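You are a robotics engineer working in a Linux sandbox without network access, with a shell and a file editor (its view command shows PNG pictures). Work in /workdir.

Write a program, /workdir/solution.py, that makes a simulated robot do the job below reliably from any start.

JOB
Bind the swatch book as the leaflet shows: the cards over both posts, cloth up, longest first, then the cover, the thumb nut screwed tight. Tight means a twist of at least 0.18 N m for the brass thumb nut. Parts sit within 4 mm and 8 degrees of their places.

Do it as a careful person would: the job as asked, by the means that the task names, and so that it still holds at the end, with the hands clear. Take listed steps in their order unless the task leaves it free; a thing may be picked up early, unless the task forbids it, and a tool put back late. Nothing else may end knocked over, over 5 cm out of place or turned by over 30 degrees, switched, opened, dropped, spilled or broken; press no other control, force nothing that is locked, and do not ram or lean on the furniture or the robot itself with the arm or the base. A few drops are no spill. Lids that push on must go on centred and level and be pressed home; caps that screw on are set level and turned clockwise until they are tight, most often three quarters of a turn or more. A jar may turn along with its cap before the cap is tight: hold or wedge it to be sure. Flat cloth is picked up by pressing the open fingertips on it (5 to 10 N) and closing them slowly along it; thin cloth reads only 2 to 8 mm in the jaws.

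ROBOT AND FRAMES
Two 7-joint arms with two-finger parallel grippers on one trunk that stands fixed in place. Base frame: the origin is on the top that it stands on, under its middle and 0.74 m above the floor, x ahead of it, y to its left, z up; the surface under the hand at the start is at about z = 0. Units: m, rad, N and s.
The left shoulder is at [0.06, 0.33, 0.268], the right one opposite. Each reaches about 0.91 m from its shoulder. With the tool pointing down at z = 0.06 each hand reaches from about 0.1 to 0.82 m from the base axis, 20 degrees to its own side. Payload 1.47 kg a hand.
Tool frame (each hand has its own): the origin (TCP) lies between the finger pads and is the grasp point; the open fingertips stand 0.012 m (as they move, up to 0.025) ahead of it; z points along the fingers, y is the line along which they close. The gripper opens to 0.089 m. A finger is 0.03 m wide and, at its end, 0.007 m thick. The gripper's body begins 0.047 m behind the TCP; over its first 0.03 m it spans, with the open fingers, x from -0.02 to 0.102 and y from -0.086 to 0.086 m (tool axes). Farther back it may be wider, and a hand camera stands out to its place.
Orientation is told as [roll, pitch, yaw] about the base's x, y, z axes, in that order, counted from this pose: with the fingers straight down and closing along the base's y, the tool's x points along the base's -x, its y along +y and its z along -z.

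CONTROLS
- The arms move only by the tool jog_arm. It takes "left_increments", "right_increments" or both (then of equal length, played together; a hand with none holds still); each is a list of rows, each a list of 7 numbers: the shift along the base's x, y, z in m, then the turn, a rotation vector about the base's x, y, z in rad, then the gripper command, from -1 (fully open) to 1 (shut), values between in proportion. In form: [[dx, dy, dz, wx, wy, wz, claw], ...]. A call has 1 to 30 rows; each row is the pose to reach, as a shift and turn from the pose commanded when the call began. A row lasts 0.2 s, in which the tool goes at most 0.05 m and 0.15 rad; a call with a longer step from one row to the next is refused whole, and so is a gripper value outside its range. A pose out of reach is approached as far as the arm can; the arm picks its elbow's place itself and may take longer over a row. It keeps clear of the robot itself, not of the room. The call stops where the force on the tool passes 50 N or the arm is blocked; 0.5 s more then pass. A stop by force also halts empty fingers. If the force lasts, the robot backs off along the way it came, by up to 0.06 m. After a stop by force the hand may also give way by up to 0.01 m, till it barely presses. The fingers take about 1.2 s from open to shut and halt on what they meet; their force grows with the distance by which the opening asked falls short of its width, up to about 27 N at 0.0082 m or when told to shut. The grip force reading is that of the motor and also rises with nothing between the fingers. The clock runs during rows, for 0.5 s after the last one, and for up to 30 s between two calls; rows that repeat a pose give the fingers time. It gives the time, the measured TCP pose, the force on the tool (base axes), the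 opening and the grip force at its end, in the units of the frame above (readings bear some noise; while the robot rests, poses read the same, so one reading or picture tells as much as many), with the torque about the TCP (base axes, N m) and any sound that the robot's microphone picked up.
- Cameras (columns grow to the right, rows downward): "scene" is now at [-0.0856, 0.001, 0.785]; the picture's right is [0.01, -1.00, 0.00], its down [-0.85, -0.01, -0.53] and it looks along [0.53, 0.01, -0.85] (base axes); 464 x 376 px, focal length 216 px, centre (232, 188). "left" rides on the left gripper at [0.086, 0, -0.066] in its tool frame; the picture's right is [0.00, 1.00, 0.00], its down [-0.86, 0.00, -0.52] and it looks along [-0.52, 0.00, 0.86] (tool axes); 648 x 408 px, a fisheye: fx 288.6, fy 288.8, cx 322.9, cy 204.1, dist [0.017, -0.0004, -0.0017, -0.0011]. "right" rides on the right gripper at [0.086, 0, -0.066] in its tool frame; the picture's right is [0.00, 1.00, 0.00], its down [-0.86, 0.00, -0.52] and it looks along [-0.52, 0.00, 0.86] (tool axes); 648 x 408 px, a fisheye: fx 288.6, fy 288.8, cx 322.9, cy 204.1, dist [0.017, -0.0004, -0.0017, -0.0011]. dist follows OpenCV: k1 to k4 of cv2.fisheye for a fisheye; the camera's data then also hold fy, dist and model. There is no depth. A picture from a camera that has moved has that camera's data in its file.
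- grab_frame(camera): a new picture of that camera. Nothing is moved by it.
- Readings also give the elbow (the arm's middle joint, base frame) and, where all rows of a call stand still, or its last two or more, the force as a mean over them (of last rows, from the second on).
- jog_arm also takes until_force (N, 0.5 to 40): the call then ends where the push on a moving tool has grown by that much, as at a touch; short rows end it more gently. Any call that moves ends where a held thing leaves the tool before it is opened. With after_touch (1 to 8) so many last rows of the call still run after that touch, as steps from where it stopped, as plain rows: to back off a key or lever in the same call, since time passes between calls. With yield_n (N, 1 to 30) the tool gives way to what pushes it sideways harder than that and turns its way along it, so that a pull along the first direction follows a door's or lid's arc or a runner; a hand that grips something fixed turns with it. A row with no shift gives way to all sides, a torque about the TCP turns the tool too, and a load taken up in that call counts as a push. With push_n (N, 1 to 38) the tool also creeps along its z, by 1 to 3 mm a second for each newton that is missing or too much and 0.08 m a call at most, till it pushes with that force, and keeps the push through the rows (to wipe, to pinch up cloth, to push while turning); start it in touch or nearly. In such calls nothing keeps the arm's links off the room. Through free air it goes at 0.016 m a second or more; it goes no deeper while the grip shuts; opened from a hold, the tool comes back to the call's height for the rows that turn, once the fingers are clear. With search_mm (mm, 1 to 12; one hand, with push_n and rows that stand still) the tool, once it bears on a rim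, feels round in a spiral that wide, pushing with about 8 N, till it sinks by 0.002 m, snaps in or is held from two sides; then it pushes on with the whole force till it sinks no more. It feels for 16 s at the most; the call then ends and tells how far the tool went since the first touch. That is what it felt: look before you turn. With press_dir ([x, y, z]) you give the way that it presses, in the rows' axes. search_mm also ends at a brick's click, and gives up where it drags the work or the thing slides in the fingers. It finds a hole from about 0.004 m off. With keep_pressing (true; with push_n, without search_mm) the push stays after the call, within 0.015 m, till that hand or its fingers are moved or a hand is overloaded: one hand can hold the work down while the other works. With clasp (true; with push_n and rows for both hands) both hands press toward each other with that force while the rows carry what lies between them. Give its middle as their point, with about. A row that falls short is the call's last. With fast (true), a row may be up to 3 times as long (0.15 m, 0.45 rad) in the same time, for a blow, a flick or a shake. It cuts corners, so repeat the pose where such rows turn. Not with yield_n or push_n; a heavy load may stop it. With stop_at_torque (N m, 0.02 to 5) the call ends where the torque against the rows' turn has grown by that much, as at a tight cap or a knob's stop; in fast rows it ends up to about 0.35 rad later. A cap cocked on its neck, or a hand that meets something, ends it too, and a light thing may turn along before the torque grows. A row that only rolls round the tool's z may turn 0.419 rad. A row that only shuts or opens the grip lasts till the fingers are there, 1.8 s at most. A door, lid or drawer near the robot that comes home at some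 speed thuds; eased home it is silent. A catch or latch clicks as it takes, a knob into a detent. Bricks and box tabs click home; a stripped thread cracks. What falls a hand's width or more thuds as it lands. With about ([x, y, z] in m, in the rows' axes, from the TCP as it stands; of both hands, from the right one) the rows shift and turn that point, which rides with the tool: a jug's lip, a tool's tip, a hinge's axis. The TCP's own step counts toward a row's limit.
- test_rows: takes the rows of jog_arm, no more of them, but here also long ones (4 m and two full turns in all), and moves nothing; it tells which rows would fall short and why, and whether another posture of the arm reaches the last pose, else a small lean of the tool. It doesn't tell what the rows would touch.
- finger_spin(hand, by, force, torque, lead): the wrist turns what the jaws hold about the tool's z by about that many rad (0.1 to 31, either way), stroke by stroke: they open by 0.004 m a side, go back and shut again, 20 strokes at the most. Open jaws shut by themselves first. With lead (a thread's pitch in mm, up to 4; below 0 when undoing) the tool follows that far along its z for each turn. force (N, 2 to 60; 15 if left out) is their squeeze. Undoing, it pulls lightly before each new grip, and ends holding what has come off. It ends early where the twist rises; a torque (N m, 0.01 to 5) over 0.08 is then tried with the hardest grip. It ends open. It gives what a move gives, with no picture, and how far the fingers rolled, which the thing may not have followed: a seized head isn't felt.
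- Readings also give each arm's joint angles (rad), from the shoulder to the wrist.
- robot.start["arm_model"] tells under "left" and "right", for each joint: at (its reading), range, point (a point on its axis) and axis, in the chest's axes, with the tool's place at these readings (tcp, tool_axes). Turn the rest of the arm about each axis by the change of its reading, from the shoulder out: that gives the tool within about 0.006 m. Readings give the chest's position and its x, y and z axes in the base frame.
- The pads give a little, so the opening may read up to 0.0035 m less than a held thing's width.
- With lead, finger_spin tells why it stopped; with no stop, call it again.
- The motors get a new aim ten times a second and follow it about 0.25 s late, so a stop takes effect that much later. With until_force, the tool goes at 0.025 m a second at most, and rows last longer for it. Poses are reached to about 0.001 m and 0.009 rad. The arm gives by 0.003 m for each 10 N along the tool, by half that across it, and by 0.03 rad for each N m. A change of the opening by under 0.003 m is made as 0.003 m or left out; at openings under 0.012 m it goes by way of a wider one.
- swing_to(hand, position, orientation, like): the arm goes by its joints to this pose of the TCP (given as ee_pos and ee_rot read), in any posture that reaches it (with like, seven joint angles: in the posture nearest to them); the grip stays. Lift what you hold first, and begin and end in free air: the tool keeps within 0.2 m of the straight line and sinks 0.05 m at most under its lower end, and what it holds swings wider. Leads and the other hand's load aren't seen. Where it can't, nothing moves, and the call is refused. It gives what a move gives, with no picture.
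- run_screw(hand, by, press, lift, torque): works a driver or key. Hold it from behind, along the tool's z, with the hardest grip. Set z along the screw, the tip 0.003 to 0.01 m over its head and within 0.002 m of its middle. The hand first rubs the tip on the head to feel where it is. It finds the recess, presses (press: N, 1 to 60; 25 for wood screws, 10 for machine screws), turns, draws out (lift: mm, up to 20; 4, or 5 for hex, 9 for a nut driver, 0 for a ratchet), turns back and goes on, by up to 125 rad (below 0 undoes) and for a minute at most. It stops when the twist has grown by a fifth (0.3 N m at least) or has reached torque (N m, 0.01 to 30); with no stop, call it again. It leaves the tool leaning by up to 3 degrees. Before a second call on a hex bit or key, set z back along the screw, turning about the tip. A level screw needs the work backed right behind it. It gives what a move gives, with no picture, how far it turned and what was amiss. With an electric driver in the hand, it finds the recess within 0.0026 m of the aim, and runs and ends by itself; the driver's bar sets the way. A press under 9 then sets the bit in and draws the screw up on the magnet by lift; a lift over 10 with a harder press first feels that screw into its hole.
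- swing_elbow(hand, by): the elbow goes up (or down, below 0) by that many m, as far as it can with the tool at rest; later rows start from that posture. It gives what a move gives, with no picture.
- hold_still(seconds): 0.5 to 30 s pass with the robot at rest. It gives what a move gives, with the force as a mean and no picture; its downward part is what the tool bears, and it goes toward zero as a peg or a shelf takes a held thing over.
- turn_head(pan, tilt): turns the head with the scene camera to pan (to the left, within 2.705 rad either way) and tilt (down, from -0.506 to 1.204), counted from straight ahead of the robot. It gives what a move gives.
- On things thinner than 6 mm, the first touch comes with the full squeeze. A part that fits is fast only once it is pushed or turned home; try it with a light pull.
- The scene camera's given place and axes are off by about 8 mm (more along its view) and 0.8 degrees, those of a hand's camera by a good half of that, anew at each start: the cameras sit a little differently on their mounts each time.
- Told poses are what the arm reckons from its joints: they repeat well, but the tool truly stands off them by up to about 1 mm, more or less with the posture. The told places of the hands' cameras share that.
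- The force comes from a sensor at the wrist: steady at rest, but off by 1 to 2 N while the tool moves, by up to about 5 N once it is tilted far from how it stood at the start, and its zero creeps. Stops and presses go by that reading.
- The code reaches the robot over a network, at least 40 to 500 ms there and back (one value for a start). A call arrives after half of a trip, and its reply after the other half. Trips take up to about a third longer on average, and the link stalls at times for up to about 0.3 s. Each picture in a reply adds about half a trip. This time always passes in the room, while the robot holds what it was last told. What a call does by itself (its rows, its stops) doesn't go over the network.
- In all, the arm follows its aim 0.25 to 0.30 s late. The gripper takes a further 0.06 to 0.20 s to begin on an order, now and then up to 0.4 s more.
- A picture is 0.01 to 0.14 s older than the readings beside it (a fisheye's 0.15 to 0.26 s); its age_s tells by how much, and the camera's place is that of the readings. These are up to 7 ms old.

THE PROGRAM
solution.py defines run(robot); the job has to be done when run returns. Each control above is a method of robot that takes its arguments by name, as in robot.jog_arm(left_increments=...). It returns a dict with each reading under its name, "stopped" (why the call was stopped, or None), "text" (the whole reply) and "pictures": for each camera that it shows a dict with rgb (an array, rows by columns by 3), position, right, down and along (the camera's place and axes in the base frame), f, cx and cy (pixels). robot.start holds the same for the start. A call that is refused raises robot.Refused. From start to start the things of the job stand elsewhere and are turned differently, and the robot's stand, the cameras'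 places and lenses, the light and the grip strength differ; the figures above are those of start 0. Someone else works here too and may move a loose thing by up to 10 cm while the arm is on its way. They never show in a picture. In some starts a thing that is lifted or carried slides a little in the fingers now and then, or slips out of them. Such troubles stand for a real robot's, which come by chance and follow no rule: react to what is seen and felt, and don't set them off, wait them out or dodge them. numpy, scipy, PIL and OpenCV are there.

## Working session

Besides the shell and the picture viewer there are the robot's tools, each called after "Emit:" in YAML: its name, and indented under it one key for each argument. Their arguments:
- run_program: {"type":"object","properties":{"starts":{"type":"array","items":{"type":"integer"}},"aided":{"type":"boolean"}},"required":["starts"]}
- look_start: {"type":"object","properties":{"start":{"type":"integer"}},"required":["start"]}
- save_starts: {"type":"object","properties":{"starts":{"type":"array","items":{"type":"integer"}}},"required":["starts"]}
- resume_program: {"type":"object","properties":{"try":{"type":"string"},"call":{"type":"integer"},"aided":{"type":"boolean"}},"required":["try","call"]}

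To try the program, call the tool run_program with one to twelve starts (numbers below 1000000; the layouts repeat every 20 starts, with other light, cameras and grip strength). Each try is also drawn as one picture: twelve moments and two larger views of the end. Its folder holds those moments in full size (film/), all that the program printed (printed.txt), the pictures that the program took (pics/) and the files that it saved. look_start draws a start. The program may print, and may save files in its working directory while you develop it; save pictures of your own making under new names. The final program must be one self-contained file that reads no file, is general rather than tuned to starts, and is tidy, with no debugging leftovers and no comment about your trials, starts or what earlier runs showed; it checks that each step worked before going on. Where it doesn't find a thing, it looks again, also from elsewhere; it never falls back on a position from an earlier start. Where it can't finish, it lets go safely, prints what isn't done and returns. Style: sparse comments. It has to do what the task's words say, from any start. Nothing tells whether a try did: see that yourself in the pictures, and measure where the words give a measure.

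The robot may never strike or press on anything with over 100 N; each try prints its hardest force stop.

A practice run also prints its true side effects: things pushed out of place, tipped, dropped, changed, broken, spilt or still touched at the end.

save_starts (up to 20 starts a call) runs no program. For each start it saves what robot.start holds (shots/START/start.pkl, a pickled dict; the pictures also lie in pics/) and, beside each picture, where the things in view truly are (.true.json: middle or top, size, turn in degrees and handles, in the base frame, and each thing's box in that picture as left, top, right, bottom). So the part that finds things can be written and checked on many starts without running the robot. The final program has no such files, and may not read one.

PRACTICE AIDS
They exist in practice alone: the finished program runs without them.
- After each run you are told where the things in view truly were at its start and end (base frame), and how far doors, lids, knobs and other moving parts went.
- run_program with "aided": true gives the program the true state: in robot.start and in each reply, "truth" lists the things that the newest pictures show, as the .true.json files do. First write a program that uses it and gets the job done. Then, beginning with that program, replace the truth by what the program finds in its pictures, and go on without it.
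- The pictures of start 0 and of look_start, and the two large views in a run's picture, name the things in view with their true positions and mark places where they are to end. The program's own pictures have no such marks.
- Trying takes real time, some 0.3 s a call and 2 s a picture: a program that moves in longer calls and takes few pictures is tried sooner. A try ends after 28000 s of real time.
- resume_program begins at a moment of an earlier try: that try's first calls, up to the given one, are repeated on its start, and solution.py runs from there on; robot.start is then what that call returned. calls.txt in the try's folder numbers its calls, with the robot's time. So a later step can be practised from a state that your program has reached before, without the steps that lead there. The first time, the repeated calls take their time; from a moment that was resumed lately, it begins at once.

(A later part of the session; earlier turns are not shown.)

```bash
cd /workdir && cat src/d_job.py
```

```text
class Job:
    def __init__(self, robot):
        self.robot = robot
        self.arms = [Arm(robot, side) for side in ("left", "right")]
        self.book, self.parts = None, []
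        self.active = self.inspector = None

    def run(self):
        self.find_book()
        for arm in self.arms:
            self.park(arm)
        self.take_stock([view for arm in self.arms for view in self.calibrate(arm)])
        for part in self.parts:
            self.add(part)
            print(f"{part.name} is on")

    # Moving about

    def over_book(self, x, y, z):
        return Pose.flat([*self.book.pose((x, y, 0))[:2], z])

    def park(self, arm):
        arm.travel(self.over_book(-0.09, 0.35 * arm.sign, 0.24), FULL_OPENING)

    def arm_for(self, point):
        """The arm on that side of the book, with the other one out of its way."""
        beside = point[1] - self.book.pose.p[1]
        if self.active and beside * self.active.sign > -0.03:
            return self.active
        return self.use(self.arms[int(beside < 0)])

    def use(self, arm):
        if self.active not in (None, arm):
            self.park(self.active)
        self.active = arm
        return arm

    def look_from(self, arm, pose, spin=None):
        arm.travel(pose, FULL_OPENING, spin)
        return arm.look()

    # Finding things

    def find_book(self):
        def views():
            for arm in self.arms:
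                yield arm.view(self.robot.start["pictures"][arm.side])
            for x in (0.38, 0.28, 0.46):
                for arm in self.arms:
                    for y in (0.04, 0.3):
                        yield self.look_from(arm, Pose((x, y * arm.sign, 0.32)))

        for arm in self.arms:
            arm.rise(0.28)
        for view in views():
            for pose in Book.find(view):
                self.book = Book(pose)
                return
        raise Unfinished("the book's back was not found")

    def calibrate(self, arm):
        """Looks over this arm's half of the board and finds from that how its camera truly sits."""
        self.use(arm)
        views = []
        for rise in (0, 0.04):
            views += [self.look_from(arm, self.over_book(x, 0.17 * arm.sign, 0.26 + rise)) for x in (-0.1, -0.01)]
            for spin in np.linspace(0, 3.1, 4) * arm.sign:
                views.append(self.look_from(arm, self.over_book(-0.03, 0, 0.2 + rise) * Pose.flat((0, 0, 0), spin), spin))
            mount = calibrate(views)
            if mount is not None:
                arm.mount = mount
                self.book.pose = fit(views[-4:], self.book.outline, self.book.pose, RESTING, (12, 8, 4, 2))[0]
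                return views
        raise Unfinished(f"the {arm.side} camera could not be calibrated")

    def search_views(self, centre):
        """New pictures from ever more places around centre, then over the whole board."""
        spots = [centre + (x, y, 0) for x, y in ((-0.01, 0), (-0.1, 0), (0.04, 0.08), (0.04, -0.08))]
        spots += [self.book.pose((x, y, 0)) for y in (0.3, 0.1, -0.1, -0.3) for x in (-0.02, -0.16)]
        for spot in spots:
            x = min(spot[0], self.book.pose.p[0] + 0.06)
            yield self.look_from(self.arm_for(spot), Pose((max(x, 0.22), spot[1], 0.24)))

    def sightings(self, kind, view):
        """Those before the leaflet, whose pictures show the parts as well."""
        return [pose for pose in kind.find(view) if self.book.pose.inverse()(pose.p)[0] < BOARD_EXTENT[0] + 0.03]

    def take_stock(self, views):
        seen = {kind: [] for kind in (Card, Cover, Nut)}

        def note(view):
            for kind, sightings in seen.items():
                for pose in self.sightings(kind, view):
                    steep = unit(view.at - pose.p)[2]
                    if steep > 0.75:
                        sightings.append((steep, view, pose))

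        for view in views:
            note(view)
        more = self.search_views(self.book.pose.p)
        while True:
            cards = sort_cards(seen[Card])
            if len(cards) == CARD_COUNT and seen[Cover] and seen[Nut]:
                break
            view = next(more, None)
            if view is None:
                raise Unfinished(f"only {len(cards)} cards, {len(seen[Cover]) and 1} cover "
                                 f"and {len(seen[Nut]) and 1} nut were found")
            note(view)
        cover, nut = (max(seen[kind], key=lambda s: s[0])[2] for kind in (Cover, Nut))
        self.parts = cards + [Cover("the cover", cover), Nut("the thumb nut", nut)]

    def spot(self, view, part):
        """Updates where part lies if the picture shows it."""
        pose, support = settled(view, part.outline, part.pose)
        near = support > 0.85 and np.linalg.norm(pose.p - part.pose.p) < 0.008
        if not (near and part.shows(view, pose)):
            found = [p for p in self.sightings(type(part), view) if part.shows(view, p)]
            if not found:
                return False
            pose = min(found, key=lambda p: np.linalg.norm(p.p - part.pose.p))
        part.pose = pose
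        return True

    def search(self, part):
        if not any(self.spot(view, part) for view in self.search_views(part.pose.p)):
            raise Unfinished(f"{part.name} was not found")

    def inspect(self, arm):
        """Measures the posts with the arm that is to work on them, and returns its two pictures."""
        views = [self.look_from(arm, self.book.pose * Pose((0.025, y * arm.sign, CARRY_HEIGHT - BOOK_TOP)))
                 for y in (-0.04, 0.04)]
        level = Pose.flat([*self.book.pose.p[:2], BOOK_TOP], self.book.pose.yaw)
        spread = np.array([0.005, 0.005, 0.0002, 0.001, 0.001, 0.03])
        self.book.pose, support = fit(views, self.book.outline, level, spread, (7, 4, 3, 2, 2))
        self.inspector = arm
        return views

    # Taking and carrying

    def floor(self, points, part):
        """The height of the highest known thing under each point, part itself aside."""
        on_book = self.book.pose.inverse()(points)
        tops = [BOARD_TOP * within(on_book, BOARD_EXTENT), BOOK_TOP * within(on_book, Book.extent, FENCE_WIDTH),
                (BOOK_TOP + POST_HEIGHT) * within(on_book, (0.003, PIN - 0.003, 0.003))]
        for other in self.parts:
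            front, rear, _ = other.extent
            if abs(other.home.p[2] - other.thick - RISER_TOP) < 0.004 and not isinstance(other, Nut):
                riser = front - RISER_INSET, rear + RISER_INSET, RISER_WIDTH / 2
                tops.append(RISER_TOP * within(other.home.inverse()(points), riser))
            if other is not part:
                local = other.pose.inverse()(points)
                tops.append(other.pose(local * [1, 1, 0])[..., 2] * within(local, other.extent))
        return np.max(tops, 0)

    def plan_grip(self, part):
        """The pose at which the fingertips should close, their opening before, and whether to get there by touch."""
        lean = Rotation.from_matrix(turn(-part.pose.yaw * Z) @ part.pose.R).as_rotvec()
        R = turn(part.pose.yaw * Z) @ turn(lean * min(1, 0.3 / (np.linalg.norm(lean) + 1e-9)))
        clear_of_pin = max(PIN_HEIGHT - self.book.height - 0.006, 0)
        wanted = part.thick + min(0.007, clear_of_pin) if not isinstance(part, Nut) else part.thick - 0.002
        front, rear, half = part.extent
        places = [part.grip_at] + ([] if isinstance(part, Nut) else list(np.arange(front, rear, -0.004)))
        plans = []
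        for gap in (0.009, 0.003):
            for x in places:
                top = part.pose(x * X)
                feet = np.concatenate([patch(-0.016, 0.016, y, y + gap + 0.007) for y in (half + 0.001, -half - gap - 0.008)])
                feet = Pose(top, R)(feet)
                room = np.min(feet[..., 2] - self.floor(feet, part))
                depth = min(wanted, room - 0.0015)
                merit = min(room, 0.0035) + 0.1 * depth - 0.02 * abs(x - part.grip_at) + 0.05 * gap
                plans.append((merit, Pose(top, R), part.width + 2 * gap, depth))
        _, top, opening, depth = max(plans, key=lambda plan: plan[0])
        by_touch = depth < 0.005 or part.pose.tilt > 0.05
        return top * Pose(-(max(depth, 0.005) if by_touch else depth) * Z), opening, by_touch

    def pick(self, arm, part):
        """Takes part by its long edges. False if it isn't where it was, or isn't in the fingers afterwards."""
        reach = tip_reach(part.width)
        for clearance in (None, 0.03):
            planned = part.pose
            tips, opening, by_touch = self.plan_grip(part)
            if clearance is None:
                arm.travel(Pose.flat([*tips.p[:2], max(CARRY_HEIGHT, tips.p[2] + 0.08)], tips.yaw), opening)
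            elif arm.move(tips * Pose((reach + clearance) * Z), opening, rest=2):
                return False
            if not self.spot(arm.look(), part):
                arm.rise()
                self.search(part)
                return False
            if np.linalg.norm(planned.step_to(part.pose) * [1, 1, 1, 0.03, 0.03, 0.05]) > 0.015:
                return False
        tips, opening, by_touch = self.plan_grip(part)
        arm.move(tips * Pose((reach + 0.02) * Z), opening, until_force=4)
        advance = reach - tip_reach(opening)
        if arm.move(tips * Pose((reach - by_touch * advance) * Z), step=0.004, until_force=4):
            arm.move(arm.aim * Pose((advance + 0.0003) * Z))
        elif by_touch:
            arm.move(tips * Pose(reach * Z))
        deep = arm.pose.inverse()(part.pose.p)[2] + reach > 0.0015 or part.pose.tilt > 0.05
        if not (deep and arm.grip(part)):
            arm.let_go(opening)
            return False
        held = arm.pose.inverse() * part.pose
        arm.part, arm.held = part, Pose(held.p * [1, 0, 1], turn(-held.yaw * Z) @ held.R)
        return self.check_hold(arm)

    def check_hold(self, arm):
        """Measures how the part sits in the fingers. False, with the fingers open again, if it is gone."""
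        part = arm.part
        part.pose = arm.pose * arm.held
        if not arm.holding():
            arm.let_go(part.width + 0.018)
            return False
        view = arm.look()
        spread = np.array([0.001, 0.0005, 0.004, 0.01, 0.2, 0.005])

        def attempt(drop, pitch):
            pivot = (arm.held.p[2] - part.thick / 2) * Z
            guess = Pose(pivot - drop * Z, turn(-pitch * Y)) * Pose(-pivot) * arm.held
            return fit([view], part.outline, view.hand * guess, spread, (4, 3, 2, 2), masked=False)

        pose, support = attempt(0, 0)
        if support < 0.8:
            others = [attempt(drop, pitch) for drop in (0, 0.003, 0.006, 0.009)
                      for pitch in (-0.1, 0, 0.07, 0.14, 0.22, 0.3, 0.4, 0.5, 0.6, 0.75)]
            pose, support = max([(pose, support + 0.04)] + others, key=lambda f: f[1])
        if support > 0.5:
            arm.held, part.pose = view.hand.inverse() * pose, pose
        return True

    def well_held(self, arm, tilt, overlap):
        part, held = arm.part, arm.held
        top = held(part.grip_at * X)
        return held.tilt < tilt and abs(top[0]) < 0.012 and top[2] + tip_reach(part.width) > overlap

    def put_back(self, arm):
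        """Lays the held part on its own rest, to take it anew from there."""
        part = arm.part
        lean = Rotation.from_matrix(arm.held.R).as_rotvec()
        held = Pose(arm.held.p, turn(lean * min(1, 0.25 / (np.linalg.norm(lean) + 1e-9))))
        goal = part.home * held.inverse()
        arm.travel(Pose([*goal.p[:2], max(CARRY_HEIGHT, arm.aim.p[2])], goal.R))
        if arm.holding():
            arm.move(goal.shifted(0.015 * Z), step=0.02)
        if arm.holding():
            arm.move(goal.shifted(-0.002 * Z), step=0.004, until_force=4)
        part.pose = part.home if arm.holding() else arm.pose * arm.held
        arm.let_go(part.width + 0.012)
        arm.rise()

    # Putting together

    def add(self, part):
        for attempt in range(10):
            arm = self.arm_for(part.pose.p)
            if self.inspector is not arm:
                self.inspect(arm)
            if not self.pick(arm, part):
                continue
            arm.rise(step=0.02, rest=2)
            if self.check_hold(arm):
                if attempt < 5 and not self.well_held(arm, 0.07, 0.007):
                    self.put_back(arm)
                    continue
                self.thread(arm)
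            if arm.part:
                self.put_back(arm)
                self.inspector = None
            elif self.screw(arm, part) if isinstance(part, Nut) else self.check_seated(arm, part):
                part.pose = self.book.seat(part)
                self.book.stack.append(part)
                return
        raise Unfinished(f"{part.name} would not go on")

    def thread(self, arm):
        """Lowers the held part over the posts and lets it go there. It stays in the hand if it won't go on."""
        part = arm.part

        def above(clearance):
            return self.book.pose * Pose((POST_HEIGHT + part.thick + clearance) * Z)

        for _ in range(3):
            arm.travel(above(0.025) * arm.held.inverse())
            if not self.check_hold(arm) or not self.well_held(arm, 0.22, 0.002):
                return
            arm.move(above(0.018) * arm.held.inverse(), until_force=4)
            for clearance in (0.013, 0.009, 0.006, 0.003):
                miss = (above(clearance).p - (arm.pose * arm.held).p) * [0.6, 0.6, 0]
                goal = above(clearance) * arm.held.inverse()
                if not arm.holding() or arm.move(Pose([*(arm.aim.p + miss)[:2], goal.p[2]], goal.R), until_force=4):
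                    break
            down = self.lower(arm)
            if not self.check_hold(arm):
                return
            if down and self.is_down(arm):
                arm.let_go(part.width + 0.012)
                arm.rise()
                return
            arm.rise(step=0.01)
            if not self.check_hold(arm):
                return

    def is_down(self, arm):
        part = arm.part
        x, y, z = self.book.pose.inverse()((arm.pose * arm.held).p)
        if isinstance(part, Nut):
            return np.hypot(x, y) < 0.004 and z - part.thick < POST_HEIGHT - 0.004
        tips = arm.pose(np.array([[-0.015, 0, -tip_reach(part.width)], [0.015, 0, -tip_reach(part.width)]]))
        lowest = min(self.book.pose.inverse()(tips)[:, 2].min(), z - part.thick)
        return np.hypot(x, y) < 0.004 and lowest < self.book.height + 0.003

    def lower(self, arm):
        """Goes down till the part is well over the posts, feeling for the holes where it bears on a tip."""
        part, free = arm.part, arm.read("force")[2]
        for _ in range(4):
            if not arm.holding():
                return False
            drop = (arm.pose * arm.held).p[2] - self.book.seat(part).p[2] + 0.002
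            arm.move(arm.aim.shifted(-drop * Z), step=0.004, until_force=4)
            if self.is_down(arm):
                return True
            if arm.holding():
                arm.move(Pose([*arm.aim.p[:2], arm.pose.p[2] - 0.002], arm.aim.R), rest=2)
            if arm.holding() and arm.read("force")[2] - free > 3 and not self.is_down(arm):
                arm.move(rest=1, push_n=5, search_mm=3)
        return False

    def on_top(self, views, part):
        """Where part is if it is over both posts: its offset from its seat."""
        seat = self.book.seat(part)
        fits = []
        for height in (0, 0.004, 0.008, 0.013, 0.019, 0.026, 0.034):
            fits.append(fit(views, part.outline, seat * Pose(height * Z), FREE))
            if fits[-1][1] > 0.75:
                break
        pose, support = max(fits, key=lambda f: f[1])
        offset = seat.step_to(pose)
        there = support > 0.5 and np.linalg.norm(offset[:2]) < 0.003 and offset[2] > -0.002
        part.pose = pose if there else part.pose
        return offset if there and any(part.shows(view, pose) for view in views) else None

    def check_seated(self, arm, part):
        for _ in range(3):
            offset = self.on_top(self.inspect(arm), part)
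            if offset is None or abs(offset[5]) > 0.06:
                return False
            if offset[2] < 0.002 and np.linalg.norm(offset[3:5]) < 0.04:
                return True
            self.press_home(arm, part)
        return False

    def press_home(self, arm, part):
        """Pushes a part that hangs on the posts down, a fingertip on either side of them."""
        goal = self.book.seat(part) * Pose((PIN / 2, 0, tip_reach(0.028) - 0.002))
        if arm.travel(Pose([*goal.p[:2], CARRY_HEIGHT], goal.R), 0.028):
            arm.move(goal, step=0.004, until_force=6)
        arm.rise()

    def screw(self, arm, nut):
        """Turns the nut tight, stroke by stroke. False if it isn't on the post."""
        offset = self.on_top(self.inspect(arm), nut)
        if offset is None:
            return False
        first, last = (0.1, -2.9) if arm.sign < 0 else (2.9, -0.1)
        height = min(offset[2], POST_HEIGHT - THREAD_LEAD_IN - self.book.height)
        opening, torque = nut.width + 0.014, 0

        def hand(spin):
            lift = max(height, 0) + 0.003 + tip_reach(nut.width)
            return self.book.pose * Pose.flat((self.book.height + lift) * Z, spin - self.book.pose.yaw)

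        arm.travel(Pose([*hand(first).p[:2], CARRY_HEIGHT], hand(first).R), opening, first)
        for _ in range(22):
            arm.move(hand(first), step=0.01, rest=1)
            if not arm.grip(nut):
                break
            zero = self.twist(arm)
            height -= (first - last) * THREAD_PITCH / (2 * np.pi)
            if arm.move(hand(last), stop_at_torque=0.1) or self.twist(arm, 1) - zero > 0.1:
                torque = self.tighten(arm, zero)
            arm.let_go(opening)
            if torque >= TIGHT_ENOUGH:
                break
        arm.let_go(opening)
        arm.rise()
        offset = self.on_top(self.inspect(arm), nut)
        if offset is None:
            return False
        if torque < TIGHT_ENOUGH or offset[2] > 0.002:
            raise Unfinished(f"the thumb nut is not tight ({torque:.2f} N m, {offset[2] * 1000:.0f} mm over the cover)")
        print(f"the thumb nut is tightened with {torque:.2f} N m")
        return True

    @staticmethod
    def twist(arm, readings=2):
        values = [arm.read("wrist_torque")[2]]
        for _ in range(readings - 1):
            arm.wait()
            values.append(arm.read("wrist_torque")[2])
        return np.mean(values)

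    def tighten(self, arm, zero):
        """Turns on in small steps till the twist is enough or grows no more; returns what it came to."""
        torques = [self.twist(arm) - zero]
        while torques[-1] < TIGHT and len(torques) < 14:
            arm.move(Pose(arm.aim.p, turn(-0.07 * Z) @ arm.aim.R), rest=1)
            torques.append(self.twist(arm) - zero)
            if len(torques) > 4 and np.mean(torques[-2:]) < np.mean(torques[-5:-3]) + 0.015:
                break
        return np.mean(sorted(torques)[-2:])

    def finish(self):
        """Leaves the hands empty and clear."""
        for arm in self.arms:
            if arm.holding():
                self.put_back(arm)
            elif arm.claw > 0.9:
                arm.let_go(WIDTH + 0.012)
            arm.rise()
            if self.book:
                self.park(arm)


def sort_cards(sightings):
    """The different cards among (steepness, view, pose), longest first."""
    groups = []
    for _, view, pose in sorted(sightings, key=lambda s: -s[0]):
        group = next((g for g in groups if np.linalg.norm(g[0][1].p[:2] - pose.p[:2]) < 0.012), None)
        if group is None:
            groups.append(group := [])
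        group.append((view, pose))
    cards = []
    for group in sorted(groups, key=len, reverse=True):
        lengths = [length for view, pose in group if (length := Card.measure(view, pose))]
        if lengths and all(abs(np.median(lengths) - card.length) > 0.005 for card in cards):
            cards.append(Card(group[0][1], np.median(lengths), Card.cloth_colour(*group[0])))
    for card in cards:
        card.rivals = cards
    return sorted(cards, key=lambda card: -card.length)


def run(robot):
    job = Job(robot)
    try:
        job.run()
    except (Unfinished, robot.Refused) as trouble:
        left = [part.name for part in job.parts if part not in job.book.stack] or ["the whole job"]
        print(f"Stopped: {trouble}. Not done: {', '.join(left)}.")
    finally:
        job.finish()
```

```bash
cd /workdir && ls runs/012_start1 && grep -E '##' runs/012_start1/log.txt | cut -c1-190 | head -150
```

```text
calls.txt
film
film.png
log.txt
out.pkl
pics
printed.txt
solution.py
14 ## calibrate -> (, , , , , ) [-2.38 -2.59 11.07  0.41  0.05  0.16][439.79  -9.86  37.  ]|[-0.   -0.    0.32] (best 1.00 of 284)
28 ## calibrate -> (, , , , , ) [ 2.25  0.83 -2.58  0.32 -0.16  0.12][440.16 -10.5   36.99]|[-0.   -0.   -0.19] (best 1.00 of 295)
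28 ## take_stock -> None 
34 ## inspect -> (, ) left [440.59  -9.56  36.97]|[ 0.   -0.   -0.19] sup 0.70 (best 0.70 of 1)
34 ## plan_grip -> ([385.23  84.55  28.5 ]|[-0.    0.    0.04], 0.0700, False)  (best 0.00 of 0)
36 ## spot -> True the 151 mm card [392.14  85.36  38.41]|[0.   0.   0.08] (best 0.99 of 2)
36 ## plan_grip -> ([385.14  85.35  28.5 ]|[0.   0.   0.08], 0.0700, False)  (best 0.00 of 0)
38 ## spot -> True the 151 mm card [392.5   85.44  38.28]|[-0.    0.    0.13] (best 0.96 of 3)
38 ## plan_grip -> ([385.5   85.43  28.5 ]|[-0.    0.    0.13], 0.0700, False)  (best 0.00 of 0)
42 ## check_hold -> True [  7.27  -0.02 -12.41]|[0.12 0.33 0.19] (best 0.85 of 1)
42 ## pick -> True  (best 0.85 of 1)
44 ## check_hold -> True [  7.47  -0.09 -12.69]|[0.09 0.35 0.12] (best 0.81 of 41)
46 ## check_hold -> True [  7.38  -0.02 -12.61]|[0.14 0.4  0.21] (best 0.82 of 1)
52 ## lower -> True [ 0.35  0.09 10.46]|[0.14 0.11 0.  ] (best 0.00 of 0)
53 ## check_hold -> True [  7.27  -0.06 -12.49]|[0.18 0.39 0.18] (best 0.75 of 41)
59 ## inspect -> (, ) left [440.46  -9.23  36.96]|[ 0.    0.   -0.12] sup 0.69 (best 0.69 of 1)
59 ## on_top -> [ 0.42  0.08 -1.19  0.02  0.07 -0.06] the 151 mm card (best 0.90 of 1)
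59 ## add -> None  (best 0.90 of 1)
64 ## inspect -> (, ) right [440.48  -9.44  36.9 ]|[-0.   -0.    0.46] sup 0.79 (best 0.79 of 1)
64 ## plan_grip -> ([ 479.89 -190.11   31.25]|[ 0.   -0.    0.37], 0.0700, False)  (best 0.00 of 0)
66 ## spot -> True the 139 mm card [ 487.76 -189.41   40.53]|[ 0.   -0.   -0.25] (best 0.96 of 2)
66 ## plan_grip -> ([ 480.76 -189.37   29.53]|[ 0.   -0.   -0.25], 0.0700, False)  (best 0.00 of 0)
68 ## spot -> True the 139 mm card [ 488.29 -189.98   39.46]|[-0.  -0.  -0.1] (best 0.99 of 2)
68 ## plan_grip -> ([ 481.29 -189.96   28.5 ]|[-0.  -0.  -0.1], 0.0700, False)  (best 0.00 of 0)
72 ## check_hold -> True [  7.51  -0.07 -11.6 ]|[-0.15  0.64 -0.19] (best 0.81 of 1)
72 ## pick -> True  (best 0.81 of 1)
74 ## check_hold -> True [  7.59  -0.15 -11.66]|[-0.2   0.59 -0.27] (best 0.82 of 1)
76 ## check_hold -> True [  7.6   -0.13 -11.7 ]|[-0.24  0.63 -0.27] (best 0.84 of 1)
82 ## lower -> True [ 0.37  0.37 14.89]|[ 0.05 -0.05  0.08] (best 0.00 of 0)
83 ## check_hold -> True [  7.48   0.01 -11.55]|[-0.25  0.66 -0.15] (best 0.72 of 41)
89 ## inspect -> (, ) right [440.51  -9.42  36.88]|[-0.   -0.01  0.37] sup 0.79 (best 0.79 of 1)
89 ## on_top -> [ 0.15  0.38 -0.21 -0.22  0.09 -0.76] the 139 mm card (best 0.92 of 1)
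89 ## add -> None  (best 0.92 of 1)
94 ## inspect -> (, ) left [440.51  -9.25  36.96]|[ 0.01 -0.    0.14] sup 0.65 (best 0.65 of 1)
94 ## plan_grip -> ([479.33 254.12  29.65]|[0.   0.   0.43], 0.0700, False)  (best 0.00 of 0)
96 ## spot -> True the 131 mm card [487.92 255.37  39.03]|[-0.   0.   0.2] (best 0.93 of 2)
96 ## plan_grip -> ([480.92 255.34  28.5 ]|[-0.   0.   0.2], 0.0700, False)  (best 0.00 of 0)
98 ## spot -> True the 131 mm card [488.21 255.48  38.96]|[-0.    0.    0.15] (best 1.00 of 2)
98 ## plan_grip -> ([481.21 255.46  28.5 ]|[-0.    0.    0.15], 0.0700, False)  (best 0.00 of 0)
102 ## check_hold -> True [  7.18   0.03 -12.54]|[-0.44  0.27  0.1 ] (best 0.78 of 41)
102 ## pick -> True  (best 0.78 of 41)
104 ## check_hold -> True [  7.27   0.11 -12.59]|[-0.57  0.21  0.14] (best 0.62 of 41)
106 ## check_hold -> True [  7.28   0.1  -12.62]|[-0.61  0.28  0.16] (best 0.72 of 41)
112 ## lower -> True [ 0.26  0.31 17.48]|[-0.22 -0.11 -0.21] (best 0.00 of 0)
113 ## check_hold -> True [  7.29   0.09 -12.62]|[-0.57  0.38  0.2 ] (best 0.66 of 41)
119 ## inspect -> (, ) left [440.87  -9.65  36.97]|[ 0.    0.   -0.28] sup 0.60 (best 0.60 of 1)
119 ## on_top -> [ 0.31  0.39 -1.68 -0.37  0.19  0.18] the 131 mm card (best 0.87 of 1)
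119 ## add -> None  (best 0.87 of 1)
119 ## plan_grip -> ([351.89 169.67  29.81]|[-0.   -0.    0.07], 0.0700, False)  (best 0.00 of 0)
121 ## spot -> True the 117 mm card [358.73 170.69  39.44]|[0.   0.   0.19] (best 0.94 of 2)
121 ## plan_grip -> ([351.73 170.67  28.5 ]|[0.   0.   0.19], 0.0700, False)  (best 0.00 of 0)
123 ## spot -> True the 117 mm card [359.36 170.53  38.68]|[-0.   0.   0.2] (best 0.98 of 2)
123 ## plan_grip -> ([352.36 170.5   28.5 ]|[-0.   0.   0.2], 0.0700, False)  (best 0.00 of 0)
127 ## check_hold -> True [  7.44  -0.18 -13.24]|[-0.    0.26  0.16] (best 0.88 of 1)
127 ## pick -> True  (best 0.88 of 1)
129 ## check_hold -> True [  7.49  -0.16 -13.27]|[-0.    0.21  0.2 ] (best 0.81 of 1)
131 ## check_hold -> True [  7.42  -0.05 -13.17]|[0.05 0.17 0.27] (best 0.84 of 1)
137 ## lower -> True [ 0.1  -0.3  21.08]|[ 0.34 -0.   -0.02] (best 0.00 of 0)
138 ## check_hold -> True [  7.4   -0.03 -13.19]|[0.14 0.26 0.28] (best 0.80 of 1)
144 ## inspect -> (, ) left [440.87  -9.56  37.  ]|[ 0.   -0.   -0.48] sup 0.71 (best 0.71 of 1)
144 ## on_top -> [ 0.11  0.   -1.43 -0.17 -0.24  0.09] the 117 mm card (best 0.80 of 1)
144 ## add -> None  (best 0.80 of 1)
149 ## inspect -> (, ) right [440.83  -9.66  37.  ]|[ 0.   -0.   -0.15] sup 0.81 (best 0.81 of 1)
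149 ## plan_grip -> ([ 480.72 -105.25   28.97]|[-0.   -0.    0.02], 0.0700, False)  (best 0.00 of 0)
151 ## spot -> True the 106 mm card [ 488.41 -105.     39.37]|[-0.    0.   -0.02] (best 0.96 of 2)
151 ## plan_grip -> ([ 481.41 -104.99   28.5 ]|[-0.    0.   -0.02], 0.0700, False)  (best 0.00 of 0)
153 ## spot -> True the 106 mm card [ 488.39 -104.89   39.94]|[-0.    0.   -0.07] (best 1.00 of 2)
153 ## plan_grip -> ([ 481.39 -104.88   28.94]|[-0.    0.   -0.07], 0.0700, False)  (best 0.00 of 0)
157 ## check_hold -> True [  6.91   0.01 -11.76]|[ 0.1   0.54 -0.21] (best 0.89 of 1)
157 ## pick -> True  (best 0.89 of 1)
159 ## check_hold -> True [  6.92  -0.07 -11.78]|[-0.03  0.6  -0.3 ] (best 0.77 of 41)
161 ## check_hold -> True [  7.02  -0.09 -11.86]|[-0.14  0.59 -0.35] (best 0.84 of 1)
167 ## lower -> True [ 0.6  -0.45 26.5 ]|[-0.26  0.08 -0.2 ] (best 0.00 of 0)
168 ## check_hold -> True [  6.89  -0.13 -11.72]|[-0.23  0.6  -0.38] (best 0.75 of 41)
174 ## inspect -> (, ) right [440.76  -9.91  37.  ]|[ 0.   -0.   -0.15] sup 0.77 (best 0.77 of 1)
174 ## on_top -> [-0.09 -0.48 -0.59 -0.05  0.1  -0.32] the 106 mm card (best 0.89 of 1)
174 ## add -> None  (best 0.89 of 1)
179 ## inspect -> (, ) left [440.93  -9.81  37.  ]|[-0.   -0.    0.26] sup 0.77 (best 0.77 of 1)
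179 ## plan_grip -> ([479.34 169.94  29.65]|[-0.   -0.    0.22], 0.0700, False)  (best 0.00 of 0)
181 ## spot -> True the 95 mm card [488.26 170.3   38.92]|[-0.   -0.    0.01] (best 0.91 of 2)
181 ## plan_grip -> ([481.26 170.29  28.5 ]|[-0.   -0.    0.01], 0.0700, False)  (best 0.00 of 0)
183 ## spot -> True the 95 mm card [488.3  170.56  38.82]|[-0.   -0.    0.11] (best 1.00 of 2)
183 ## plan_grip -> ([481.3  170.55  28.5 ]|[-0.   -0.    0.11], 0.0700, False)  (best 0.00 of 0)
187 ## check_hold -> True [  7.69  -0.06 -12.23]|[-0.31  0.09  0.05] (best 0.81 of 1)
187 ## pick -> True  (best 0.81 of 1)
189 ## check_hold -> True [  7.93  -0.11 -12.53]|[-0.37  0.12 -0.01] (best 0.79 of 41)
191 ## check_hold -> True [  7.9   -0.03 -12.49]|[-0.46  0.15  0.06] (best 0.79 of 41)
197 ## lower -> True [-0.23 -0.28 29.61]|[ 0.17  0.15 -0.2 ] (best 0.00 of 0)
198 ## check_hold -> True [  7.86  -0.05 -12.48]|[-0.38  0.23  0.07] (best 0.82 of 41)
204 ## inspect -> (, ) left [441.07  -9.65  37.  ]|[-0.    0.   -0.01] sup 0.75 (best 0.75 of 1)
204 ## on_top -> [ 0.22 -0.22 -1.48  0.13 -0.03 -0.11] the 95 mm card (best 0.90 of 1)
204 ## add -> None  (best 0.90 of 1)
209 ## inspect -> (, ) right [440.72  -9.93  37.  ]|[-0.   -0.    0.25] sup 0.81 (best 0.81 of 1)
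209 ## plan_grip -> ([ 319.12 -105.54   28.5 ]|[0.   0.   0.04], 0.0700, False)  (best 0.00 of 0)
211 ## spot -> True the 85 mm card [ 326.52 -105.11   39.28]|[ 0.    0.   -0.08] (best 0.98 of 2)
211 ## plan_grip -> ([ 319.52 -105.1    28.5 ]|[ 0.    0.   -0.08], 0.0700, False)  (best 0.00 of 0)
213 ## spot -> True the 85 mm card [ 326.4  -105.06   39.66]|[-0.    0.   -0.11] (best 0.93 of 2)
213 ## plan_grip -> ([ 319.4  -105.04   28.66]|[-0.    0.   -0.11], 0.0700, False)  (best 0.00 of 0)
217 ## check_hold -> True [  7.    0.  -11.4]|[ 0.02  0.18 -0.06] (best 0.84 of 1)
217 ## pick -> True  (best 0.84 of 1)
219 ## check_hold -> True [  7.04  -0.01 -11.47]|[-0.1   0.25 -0.12] (best 0.78 of 41)
221 ## check_hold -> True [  6.91  -0.03 -11.58]|[-0.19  0.4  -0.16] (best 0.82 of 1)
227 ## lower -> True [ 0.15 -0.18 34.56]|[-0.07  0.11 -0.42] (best 0.00 of 0)
228 ## check_hold -> True [  7.42  -0.06 -12.2 ]|[-0.15  1.28 -0.19] (best 0.75 of 41)
234 ## inspect -> (, ) right [440.8  -10.03  37.  ]|[-0.  -0.  -0.2] sup 0.71 (best 0.71 of 1)
234 ## on_top -> [ 0.13 -0.54 -0.32  0.18  0.15 -0.11] the 85 mm card (best 0.88 of 1)
234 ## add -> None  (best 0.88 of 1)
239 ## inspect -> (, ) left [441.04  -9.85  37.  ]|[-0.   -0.   -0.25] sup 0.76 (best 0.76 of 1)
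239 ## plan_grip -> ([307.18 253.87  29.28]|[0.  0.  0.4], 0.0700, False)  (best 0.00 of 0)
241 ## spot -> True the 73 mm card [315.29 255.16  38.16]|[ 0.    0.   -0.08] (best 0.93 of 2)
241 ## plan_grip -> ([308.29 255.17  28.5 ]|[ 0.    0.   -0.08], 0.0700, False)  (best 0.00 of 0)
243 ## spot -> True the 73 mm card [315.29 255.21  38.13]|[-0.    0.    0.04] (best 0.97 of 2)
243 ## plan_grip -> ([308.29 255.2   28.5 ]|[-0.    0.    0.04], 0.0700, False)  (best 0.00 of 0)
247 ## check_hold -> True [  8.68  -0.06 -13.52]|[-0.25 -0.06  0.02] (best 0.91 of 1)
247 ## pick -> True  (best 0.91 of 1)
249 ## check_hold -> True [  8.89  -0.06 -13.7 ]|[-0.31 -0.06  0.04] (best 0.85 of 1)
251 ## check_hold -> True [  9.27   0.06 -13.98]|[-0.36 -0.33  0.05] (best 0.82 of 1)
257 ## lower -> True [ 0.3  -0.17 36.04]|[0.15 0.18 0.29] (best 0.00 of 0)
258 ## check_hold -> True [  9.37   0.04 -14.06]|[-0.32 -0.4   0.05] (best 0.79 of 41)
264 ## inspect -> (, ) left [440.12 -10.03  37.  ]|[-0.   -0.   -0.12] sup 0.62 (best 0.62 of 1)
264 ## on_top -> [-0.21 -0.38 -1.92  0.25  0.3   0.05] the 73 mm card (best 0.94 of 1)
264 ## add -> None  (best 0.94 of 1)
264 ## plan_grip -> ([480.54  84.56  28.88]|[ 0.    0.   -0.05], 0.0700, False)  (best 0.00 of 0)
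266 ## spot -> True the 66 mm card [488.33  85.61  37.34]|[0.   0.   0.52] (best 0.98 of 2)
266 ## plan_grip -> ([481.33  85.54  28.5 ]|[0.   0.   0.52], 0.0700, False)  (best 0.00 of 0)
268 ## spot -> True the 66 mm card [488.78  85.44  37.99]|[ 0.   -0.    0.18] (best 0.96 of 3)
268 ## plan_grip -> ([481.78  85.42  28.5 ]|[ 0.   -0.    0.18], 0.0700, False)  (best 0.00 of 0)
272 ## check_hold -> True [  9.2    0.02 -13.82]|[ 0.07 -0.15 -0.04] (best 0.88 of 1)
272 ## pick -> True  (best 0.88 of 1)
274 ## check_hold -> True [  9.38   0.03 -14.  ]|[ 0.1  -0.21 -0.01] (best 0.82 of 1)
276 ## check_hold -> True [  9.5    0.06 -14.09]|[-0.01 -0.18  0.  ] (best 0.82 of 1)
282 ## lower -> True [ 0.39  0.3  42.11]|[-0.01 -0.18  0.23] (best 0.00 of 0)
283 ## check_hold -> True [  9.49   0.05 -14.1 ]|[-0.06 -0.17 -0.02] (best 0.82 of 1)
289 ## inspect -> (, ) left [439.97  -9.67  37.  ]|[-0.  -0.  -0.1] sup 0.61 (best 0.61 of 1)
289 ## on_top -> None the 66 mm card (best 0.88 of 1)
289 ## plan_grip -> ([433.85  -9.38  69.51]|[-0.06 -0.19  0.15], 0.0700, False)  (best 0.00 of 0)
291 ## spot -> True the 66 mm card [439.77  -9.53  70.94]|[-0.    0.    0.95] (best 0.85 of 31)
291 ## plan_grip -> ([432.77  -9.65  60.94]|[-0.    0.    0.95], 0.0700, False)  (best 0.00 of 0)
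293 ## spot -> True the 66 mm card [439.92  -9.37  70.7 ]|[0.   0.   1.17] (best 0.81 of 29)
293 ## plan_grip -> ([432.92  -9.51  60.7 ]|[0.   0.   1.17], 0.0700, False)  (best 0.00 of 0)
297 ## check_hold -> True [  8.48  -0.04 -13.48]|[ 0.    0.35 -0.01] (best 0.89 of 1)
297 ## pick -> True  (best 0.89 of 1)
299 ## check_hold -> True [  8.55   0.01 -13.53]|[ 0.05  0.19 -0.04] (best 0.93 of 1)
301 ## check_hold -> True [  8.68   0.06 -13.65]|[ 0.02  0.1  -0.08] (best 0.94 of 1)
307 ## lower -> True [ 0.24 -0.1  33.47]|[ 0.14 -0.02  0.31] (best 0.00 of 0)
308 ## check_hold -> True [  8.71  -0.02 -13.65]|[ 0.07  0.16 -0.07] (best 0.85 of 1)
314 ## inspect -> (, ) left [440.07  -9.67  37.  ]|[ 0.    0.   -0.08] sup 0.64 (best 0.64 of 1)
314 ## on_top -> None the 66 mm card (best 0.86 of 1)
314 ## plan_grip -> ([433.38  -9.68  60.78]|[0.19 0.09 0.26], 0.0700, False)  (best 0.00 of 0)
316 ## spot -> True the 66 mm card [439.92  -9.64  70.9 ]|[-0.    0.    0.38] (best 0.88 of 2)
```

View /workdir/runs/012_start1/film.png

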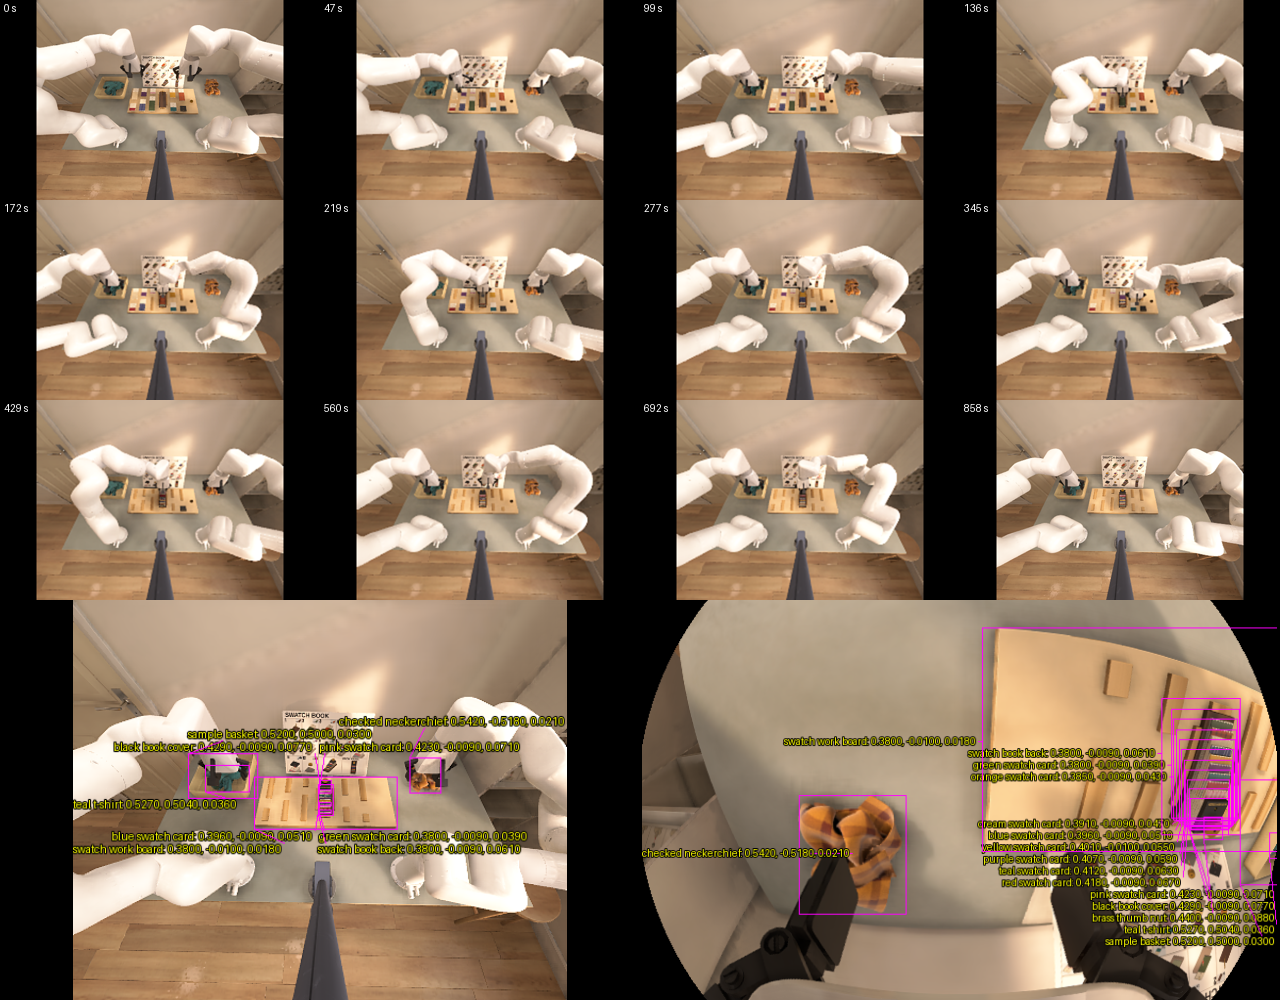

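```bash
cd /workdir && grep -E '##' runs/012_start1/log.txt | cut -c1-150 | tail -n +151 | grep -vE 'plan_grip|pick ->'; sed -n '/take_stock/,+12p' runs/012_start1/log.txt | cut -c1-120; grep -c 'search_mm' runs/012_start1/log.txt; grep 'lower' runs/012_start1/log.txt | grep -v '##' | cut -c1-200 | head -30
```

```text
318 ## spot -> True the 66 mm card [439.94 -10.05  70.64]|[-0.    0.    0.16] (best 0.82 of 33)
322 ## check_hold -> True [  8.09  -0.02 -12.98]|[-0.23  0.26  0.07] (best 0.88 of 1)
324 ## check_hold -> True [  8.13   0.05 -13.04]|[-0.3   0.19  0.08] (best 0.92 of 1)
326 ## check_hold -> True [  8.19   0.06 -13.06]|[-0.35  0.26  0.09] (best 0.95 of 1)
332 ## lower -> True [ 0.42 -0.61 33.34]|[0.28 0.26 0.29] (best 0.00 of 0)
333 ## check_hold -> True [  8.18   0.01 -13.08]|[-0.35  0.23  0.16] (best 0.85 of 1)
339 ## inspect -> (, ) left [440.09  -9.74  37.  ]|[-0.  0.  0.] sup 0.69 (best 0.69 of 1)
339 ## on_top -> None the 66 mm card (best 0.88 of 1)
341 ## spot -> True the 66 mm card [439.96 -10.15  70.99]|[-0.    0.    0.18] (best 0.87 of 2)
343 ## spot -> True the 66 mm card [439.73 -10.26  70.87]|[-0.    0.    0.39] (best 0.81 of 32)
347 ## check_hold -> True [  8.78  -0.05 -13.6 ]|[-0.17  0.28  0.04] (best 0.87 of 1)
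349 ## check_hold -> True [  8.88  -0.   -13.7 ]|[-0.27  0.22  0.07] (best 0.90 of 1)
351 ## check_hold -> True [  8.85  -0.   -13.66]|[-0.32  0.23  0.09] (best 0.92 of 1)
357 ## lower -> True [ 0.16 -0.66 33.54]|[ 0.2   0.23 -0.03] (best 0.00 of 0)
358 ## check_hold -> True [  9.03  -0.02 -13.81]|[-0.31  0.14  0.12] (best 0.86 of 1)
364 ## inspect -> (, ) left [439.98  -9.91  37.  ]|[ 0.    0.   -0.07] sup 0.63 (best 0.63 of 1)
364 ## on_top -> [-0.39 -0.48 -1.96  0.22  0.6   0.04] the 66 mm card (best 0.86 of 1)
364 ## add -> None  (best 0.86 of 1)
369 ## inspect -> (, ) right [439.72 -10.22  37.  ]|[ 0.   -0.   -0.07] sup 0.70 (best 0.70 of 1)
371 ## spot -> True the cover [ 293.2  -190.14   41.76]|[ 0.    0.   -0.06] (best 1.00 of 2)
373 ## spot -> True the cover [ 293.13 -189.8    42.79]|[ 0.    0.   -0.04] (best 1.00 of 2)
377 ## check_hold -> True [ 11.91  -0.13 -12.9 ]|[ 0.2  -0.27 -0.06] (best 0.86 of 1)
379 ## check_hold -> True [ 12.08  -0.15 -13.01]|[ 0.25 -0.22 -0.09] (best 0.89 of 1)
381 ## check_hold -> True [ 11.89  -0.11 -13.06]|[ 0.08 -0.33 -0.07] (best 0.90 of 1)
387 ## lower -> True [ 1.04 -0.25 45.02]|[-0.09 -0.21 -0.57] (best 0.00 of 0)
388 ## check_hold -> True [ 11.79  -0.13 -13.01]|[ 0.11 -0.41 -0.07] (best 0.87 of 1)
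394 ## inspect -> (, ) right [439.58  -8.63  37.  ]|[-0.    0.   -0.16] sup 0.65 (best 0.65 of 1)
394 ## on_top -> [ 0.03 -1.87 -1.04 -0.05  1.41  0.22] the cover (best 0.99 of 1)
394 ## add -> None  (best 0.99 of 1)
396 ## spot -> True the thumb nut [ 362.4  -275.2    38.65]|[ 0. -0. -0.] (best 0.98 of 2)
398 ## spot -> True the thumb nut [ 360.17 -275.01   42.  ]|[0. 0. 0.] (best 0.85 of 7)
402 ## check_hold -> True [  0.5    0.01 -11.38]|[-0.13 -1.07  0.  ] (best 0.82 of 1)
404 ## check_hold -> True [  0.32   0.03 -11.22]|[-0.15 -0.63  0.  ] (best 0.77 of 41)
406 ## check_hold -> True [  0.18   0.01 -11.18]|[-0.14 -0.35  0.  ] (best 0.81 of 1)
414 ## lower -> True [ 0.05 -0.62 64.83]|[ 0.09 -0.07 -0.25] (best 0.00 of 0)
415 ## check_hold -> True [  0.11  -0.02 -11.06]|[-0.18 -1.11  0.  ] (best 0.81 of 1)
421 ## inspect -> (, ) right [439.38  -8.81  37.  ]|[-0.    0.    0.07] sup 0.17 (best 0.17 of 1)
421 ## on_top -> [ 0.89 -1.38  5.56 -0.39 -1.23  0.  ] the thumb nut (best 0.76 of 2)
503 ## tighten -> 0.1075  (best 0.00 of 0)
527 ## tighten -> 0.2475  (best 0.00 of 0)
534 ## inspect -> (, ) right [439.15  -9.41  37.  ]|[-0.   -0.    0.29] sup 0.11 (best 0.11 of 1)
534 ## on_top -> [ 0.56 -0.   -0.14  2.8  -2.54  0.07] the thumb nut (best 0.76 of 1)
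534 ## add -> None  (best 0.76 of 1)
28 ## take_stock -> None 
   the 151 mm card [392.23  84.56  39.27]|[-0.    0.    0.04]
   the 139 mm card [ 486.89 -190.07   42.25]|[ 0.   -0.    0.37]
   the 131 mm card [486.32 254.17  40.65]|[0.   0.   0.43]
   the 117 mm card [358.89 169.67  40.81]|[-0.   -0.    0.07]
   the 106 mm card [ 487.72 -105.25   39.97]|[-0.   -0.    0.02]
   the 95 mm card [486.34 169.97  40.65]|[-0.   -0.    0.22]
   the 85 mm card [ 326.12 -105.53   38.44]|[0.   0.   0.04]
   the 73 mm card [314.18 253.92  40.28]|[0.  0.  0.4]
   the 66 mm card [487.54  84.56  38.88]|[ 0.    0.   -0.05]
   the cover [ 292.21 -190.42   42.7 ]|[0.   0.   0.15]
   the thumb nut [ 360.25 -275.1    42.  ]|[0. 0. 0.] (best 1.00 of 572)
29 99.4 travel<park<use r [ 378.5 -185.1  220. ] rot[0.002, 0.002, -1.548] F[0.1, 0.4, 0.7] T[-0.07, 0.03, 0.0] op88.9 [
0
52 132.3 lower<thread<add l [433.5  -9.4  60. ] rot[0.0, -0.005, -0.007] F[-0.4, 0.2, 1.0] T[0.01, 0.0, 0.01] op51.9 ['until_force'] stopped in row 16 (left hand): the force on the tool changed by as 
82 172.0 lower<thread<add r [433.1  -9.1  63.4] rot[0.005, -0.012, 0.014] F[0.2, -0.6, 1.1] T[0.03, 0.07, 0.01] op51.9 ['until_force'] stopped in row 15 (right hand): the force on the tool changed by 
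112 215.9 lower<thread<add l [433.4  -9.1  67. ] rot[0.007, -0.007, -0.004] F[0.0, 0.2, 1.2] T[-0.03, 0.03, 0.0] op51.7 ['until_force'] stopped in row 14 (left hand): the force on the tool changed by 
137 247.0 lower<thread<add l [433.5  -9.9  71.2] rot[0.005, -0.003, -0.01] F[0.0, -0.1, 1.1] T[0.05, 0.01, 0.0] op51.9 ['until_force'] stopped in row 13 (left hand): the force on the tool changed by a
167 284.8 lower<thread<add r [434.3 -10.   75.3] rot[-0.002, -0.009, 0.0] F[0.3, -0.2, 1.3] T[0.02, 0.05, -0.01] op51.9 ['until_force'] stopped in row 12 (right hand): the force on the tool changed by
197 326.2 lower<thread<add l [432.8 -10.2  79.1] rot[0.011, 0.0, 0.0] F[0.3, 0.0, 0.2] T[0.01, 0.04, 0.0] op51.9 ['until_force'] stopped in row 11 (left hand): the force on the tool changed by as muc 
227 365.4 lower<thread<add r [433.9 -10.1  83.1] rot[0.002, -0.005, 0.0] F[0.4, 0.2, 1.2] T[-0.02, 0.06, -0.01] op51.9 ['until_force'] stopped in row 10 (right hand): the force on the tool changed by 
257 404.4 lower<thread<add l [432.2 -10.2  87.1] rot[0.009, 0.009, 0.0] F[0.2, 0.0, 0.9] T[-0.01, 0.02, 0.0] op51.9 ['until_force'] stopped in row 9 (left hand): the force on the tool changed by as mu
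282 433.1 lower<thread<add l [431.   -9.8  93.2] rot[0.0, 0.0, 0.002] F[2.2, -0.6, -0.7] T[0.03, -0.01, -0.01] op51.9 ['until_force'] stopped in row 8 (left hand): the force on the tool changed by as 
307 462.0 lower<thread<add l [431.5  -9.9  84.1] rot[0.002, -0.002, 0.005] F[0.5, 0.0, 0.0] T[0.02, -0.02, 0.0] op51.9 ['until_force'] 
332 489.7 lower<thread<add l [432.3 -10.5  83.4] rot[0.011, 0.0, 0.002] F[0.3, 0.0, 0.1] T[-0.01, 0.01, -0.01] op51.9 ['until_force'] 
357 517.4 lower<thread<add l [431.4 -10.5  84.2] rot[0.009, 0.0, -0.002] F[-0.2, -0.2, -0.3] T[0.03, -0.04, -0.01] op51.9 ['until_force'] 
387 554.0 lower<thread<add r [428.9 -10.2  95.1] rot[-0.003, 0.002, -0.01] F[0.5, -0.2, 1.0] T[0.0, 0.05, 0.0] op51.9 ['until_force'] stopped in row 7 (right hand): the force on the tool changed by as
412 583.2 lower<thread<add r [439.5  -9.4 119.5] rot[0.002, 0.005, -0.009] F[0.6, -0.6, 0.7] T[-0.04, 0.13, 0.0] op27.9 ['until_force'] stopped in row 3 (right hand): the force on the tool changed by 
413 584.5 lower<thread<add r [439.4  -8.5 117.5] rot[0.004, 0.005, -0.007] F[0.4, -0.5, -0.5] T[0.02, 0.1, 0.01] op27.9 [] 
414 585.9 lower<thread<add r [439.5  -9.3 113. ] rot[0.004, 0.005, -0.007] F[0.6, -1.1, 0.5] T[0.0, 0.09, 0.01] op27.9 ['until_force'] stopped in row 3 (right hand): the force on the tool changed by a
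```

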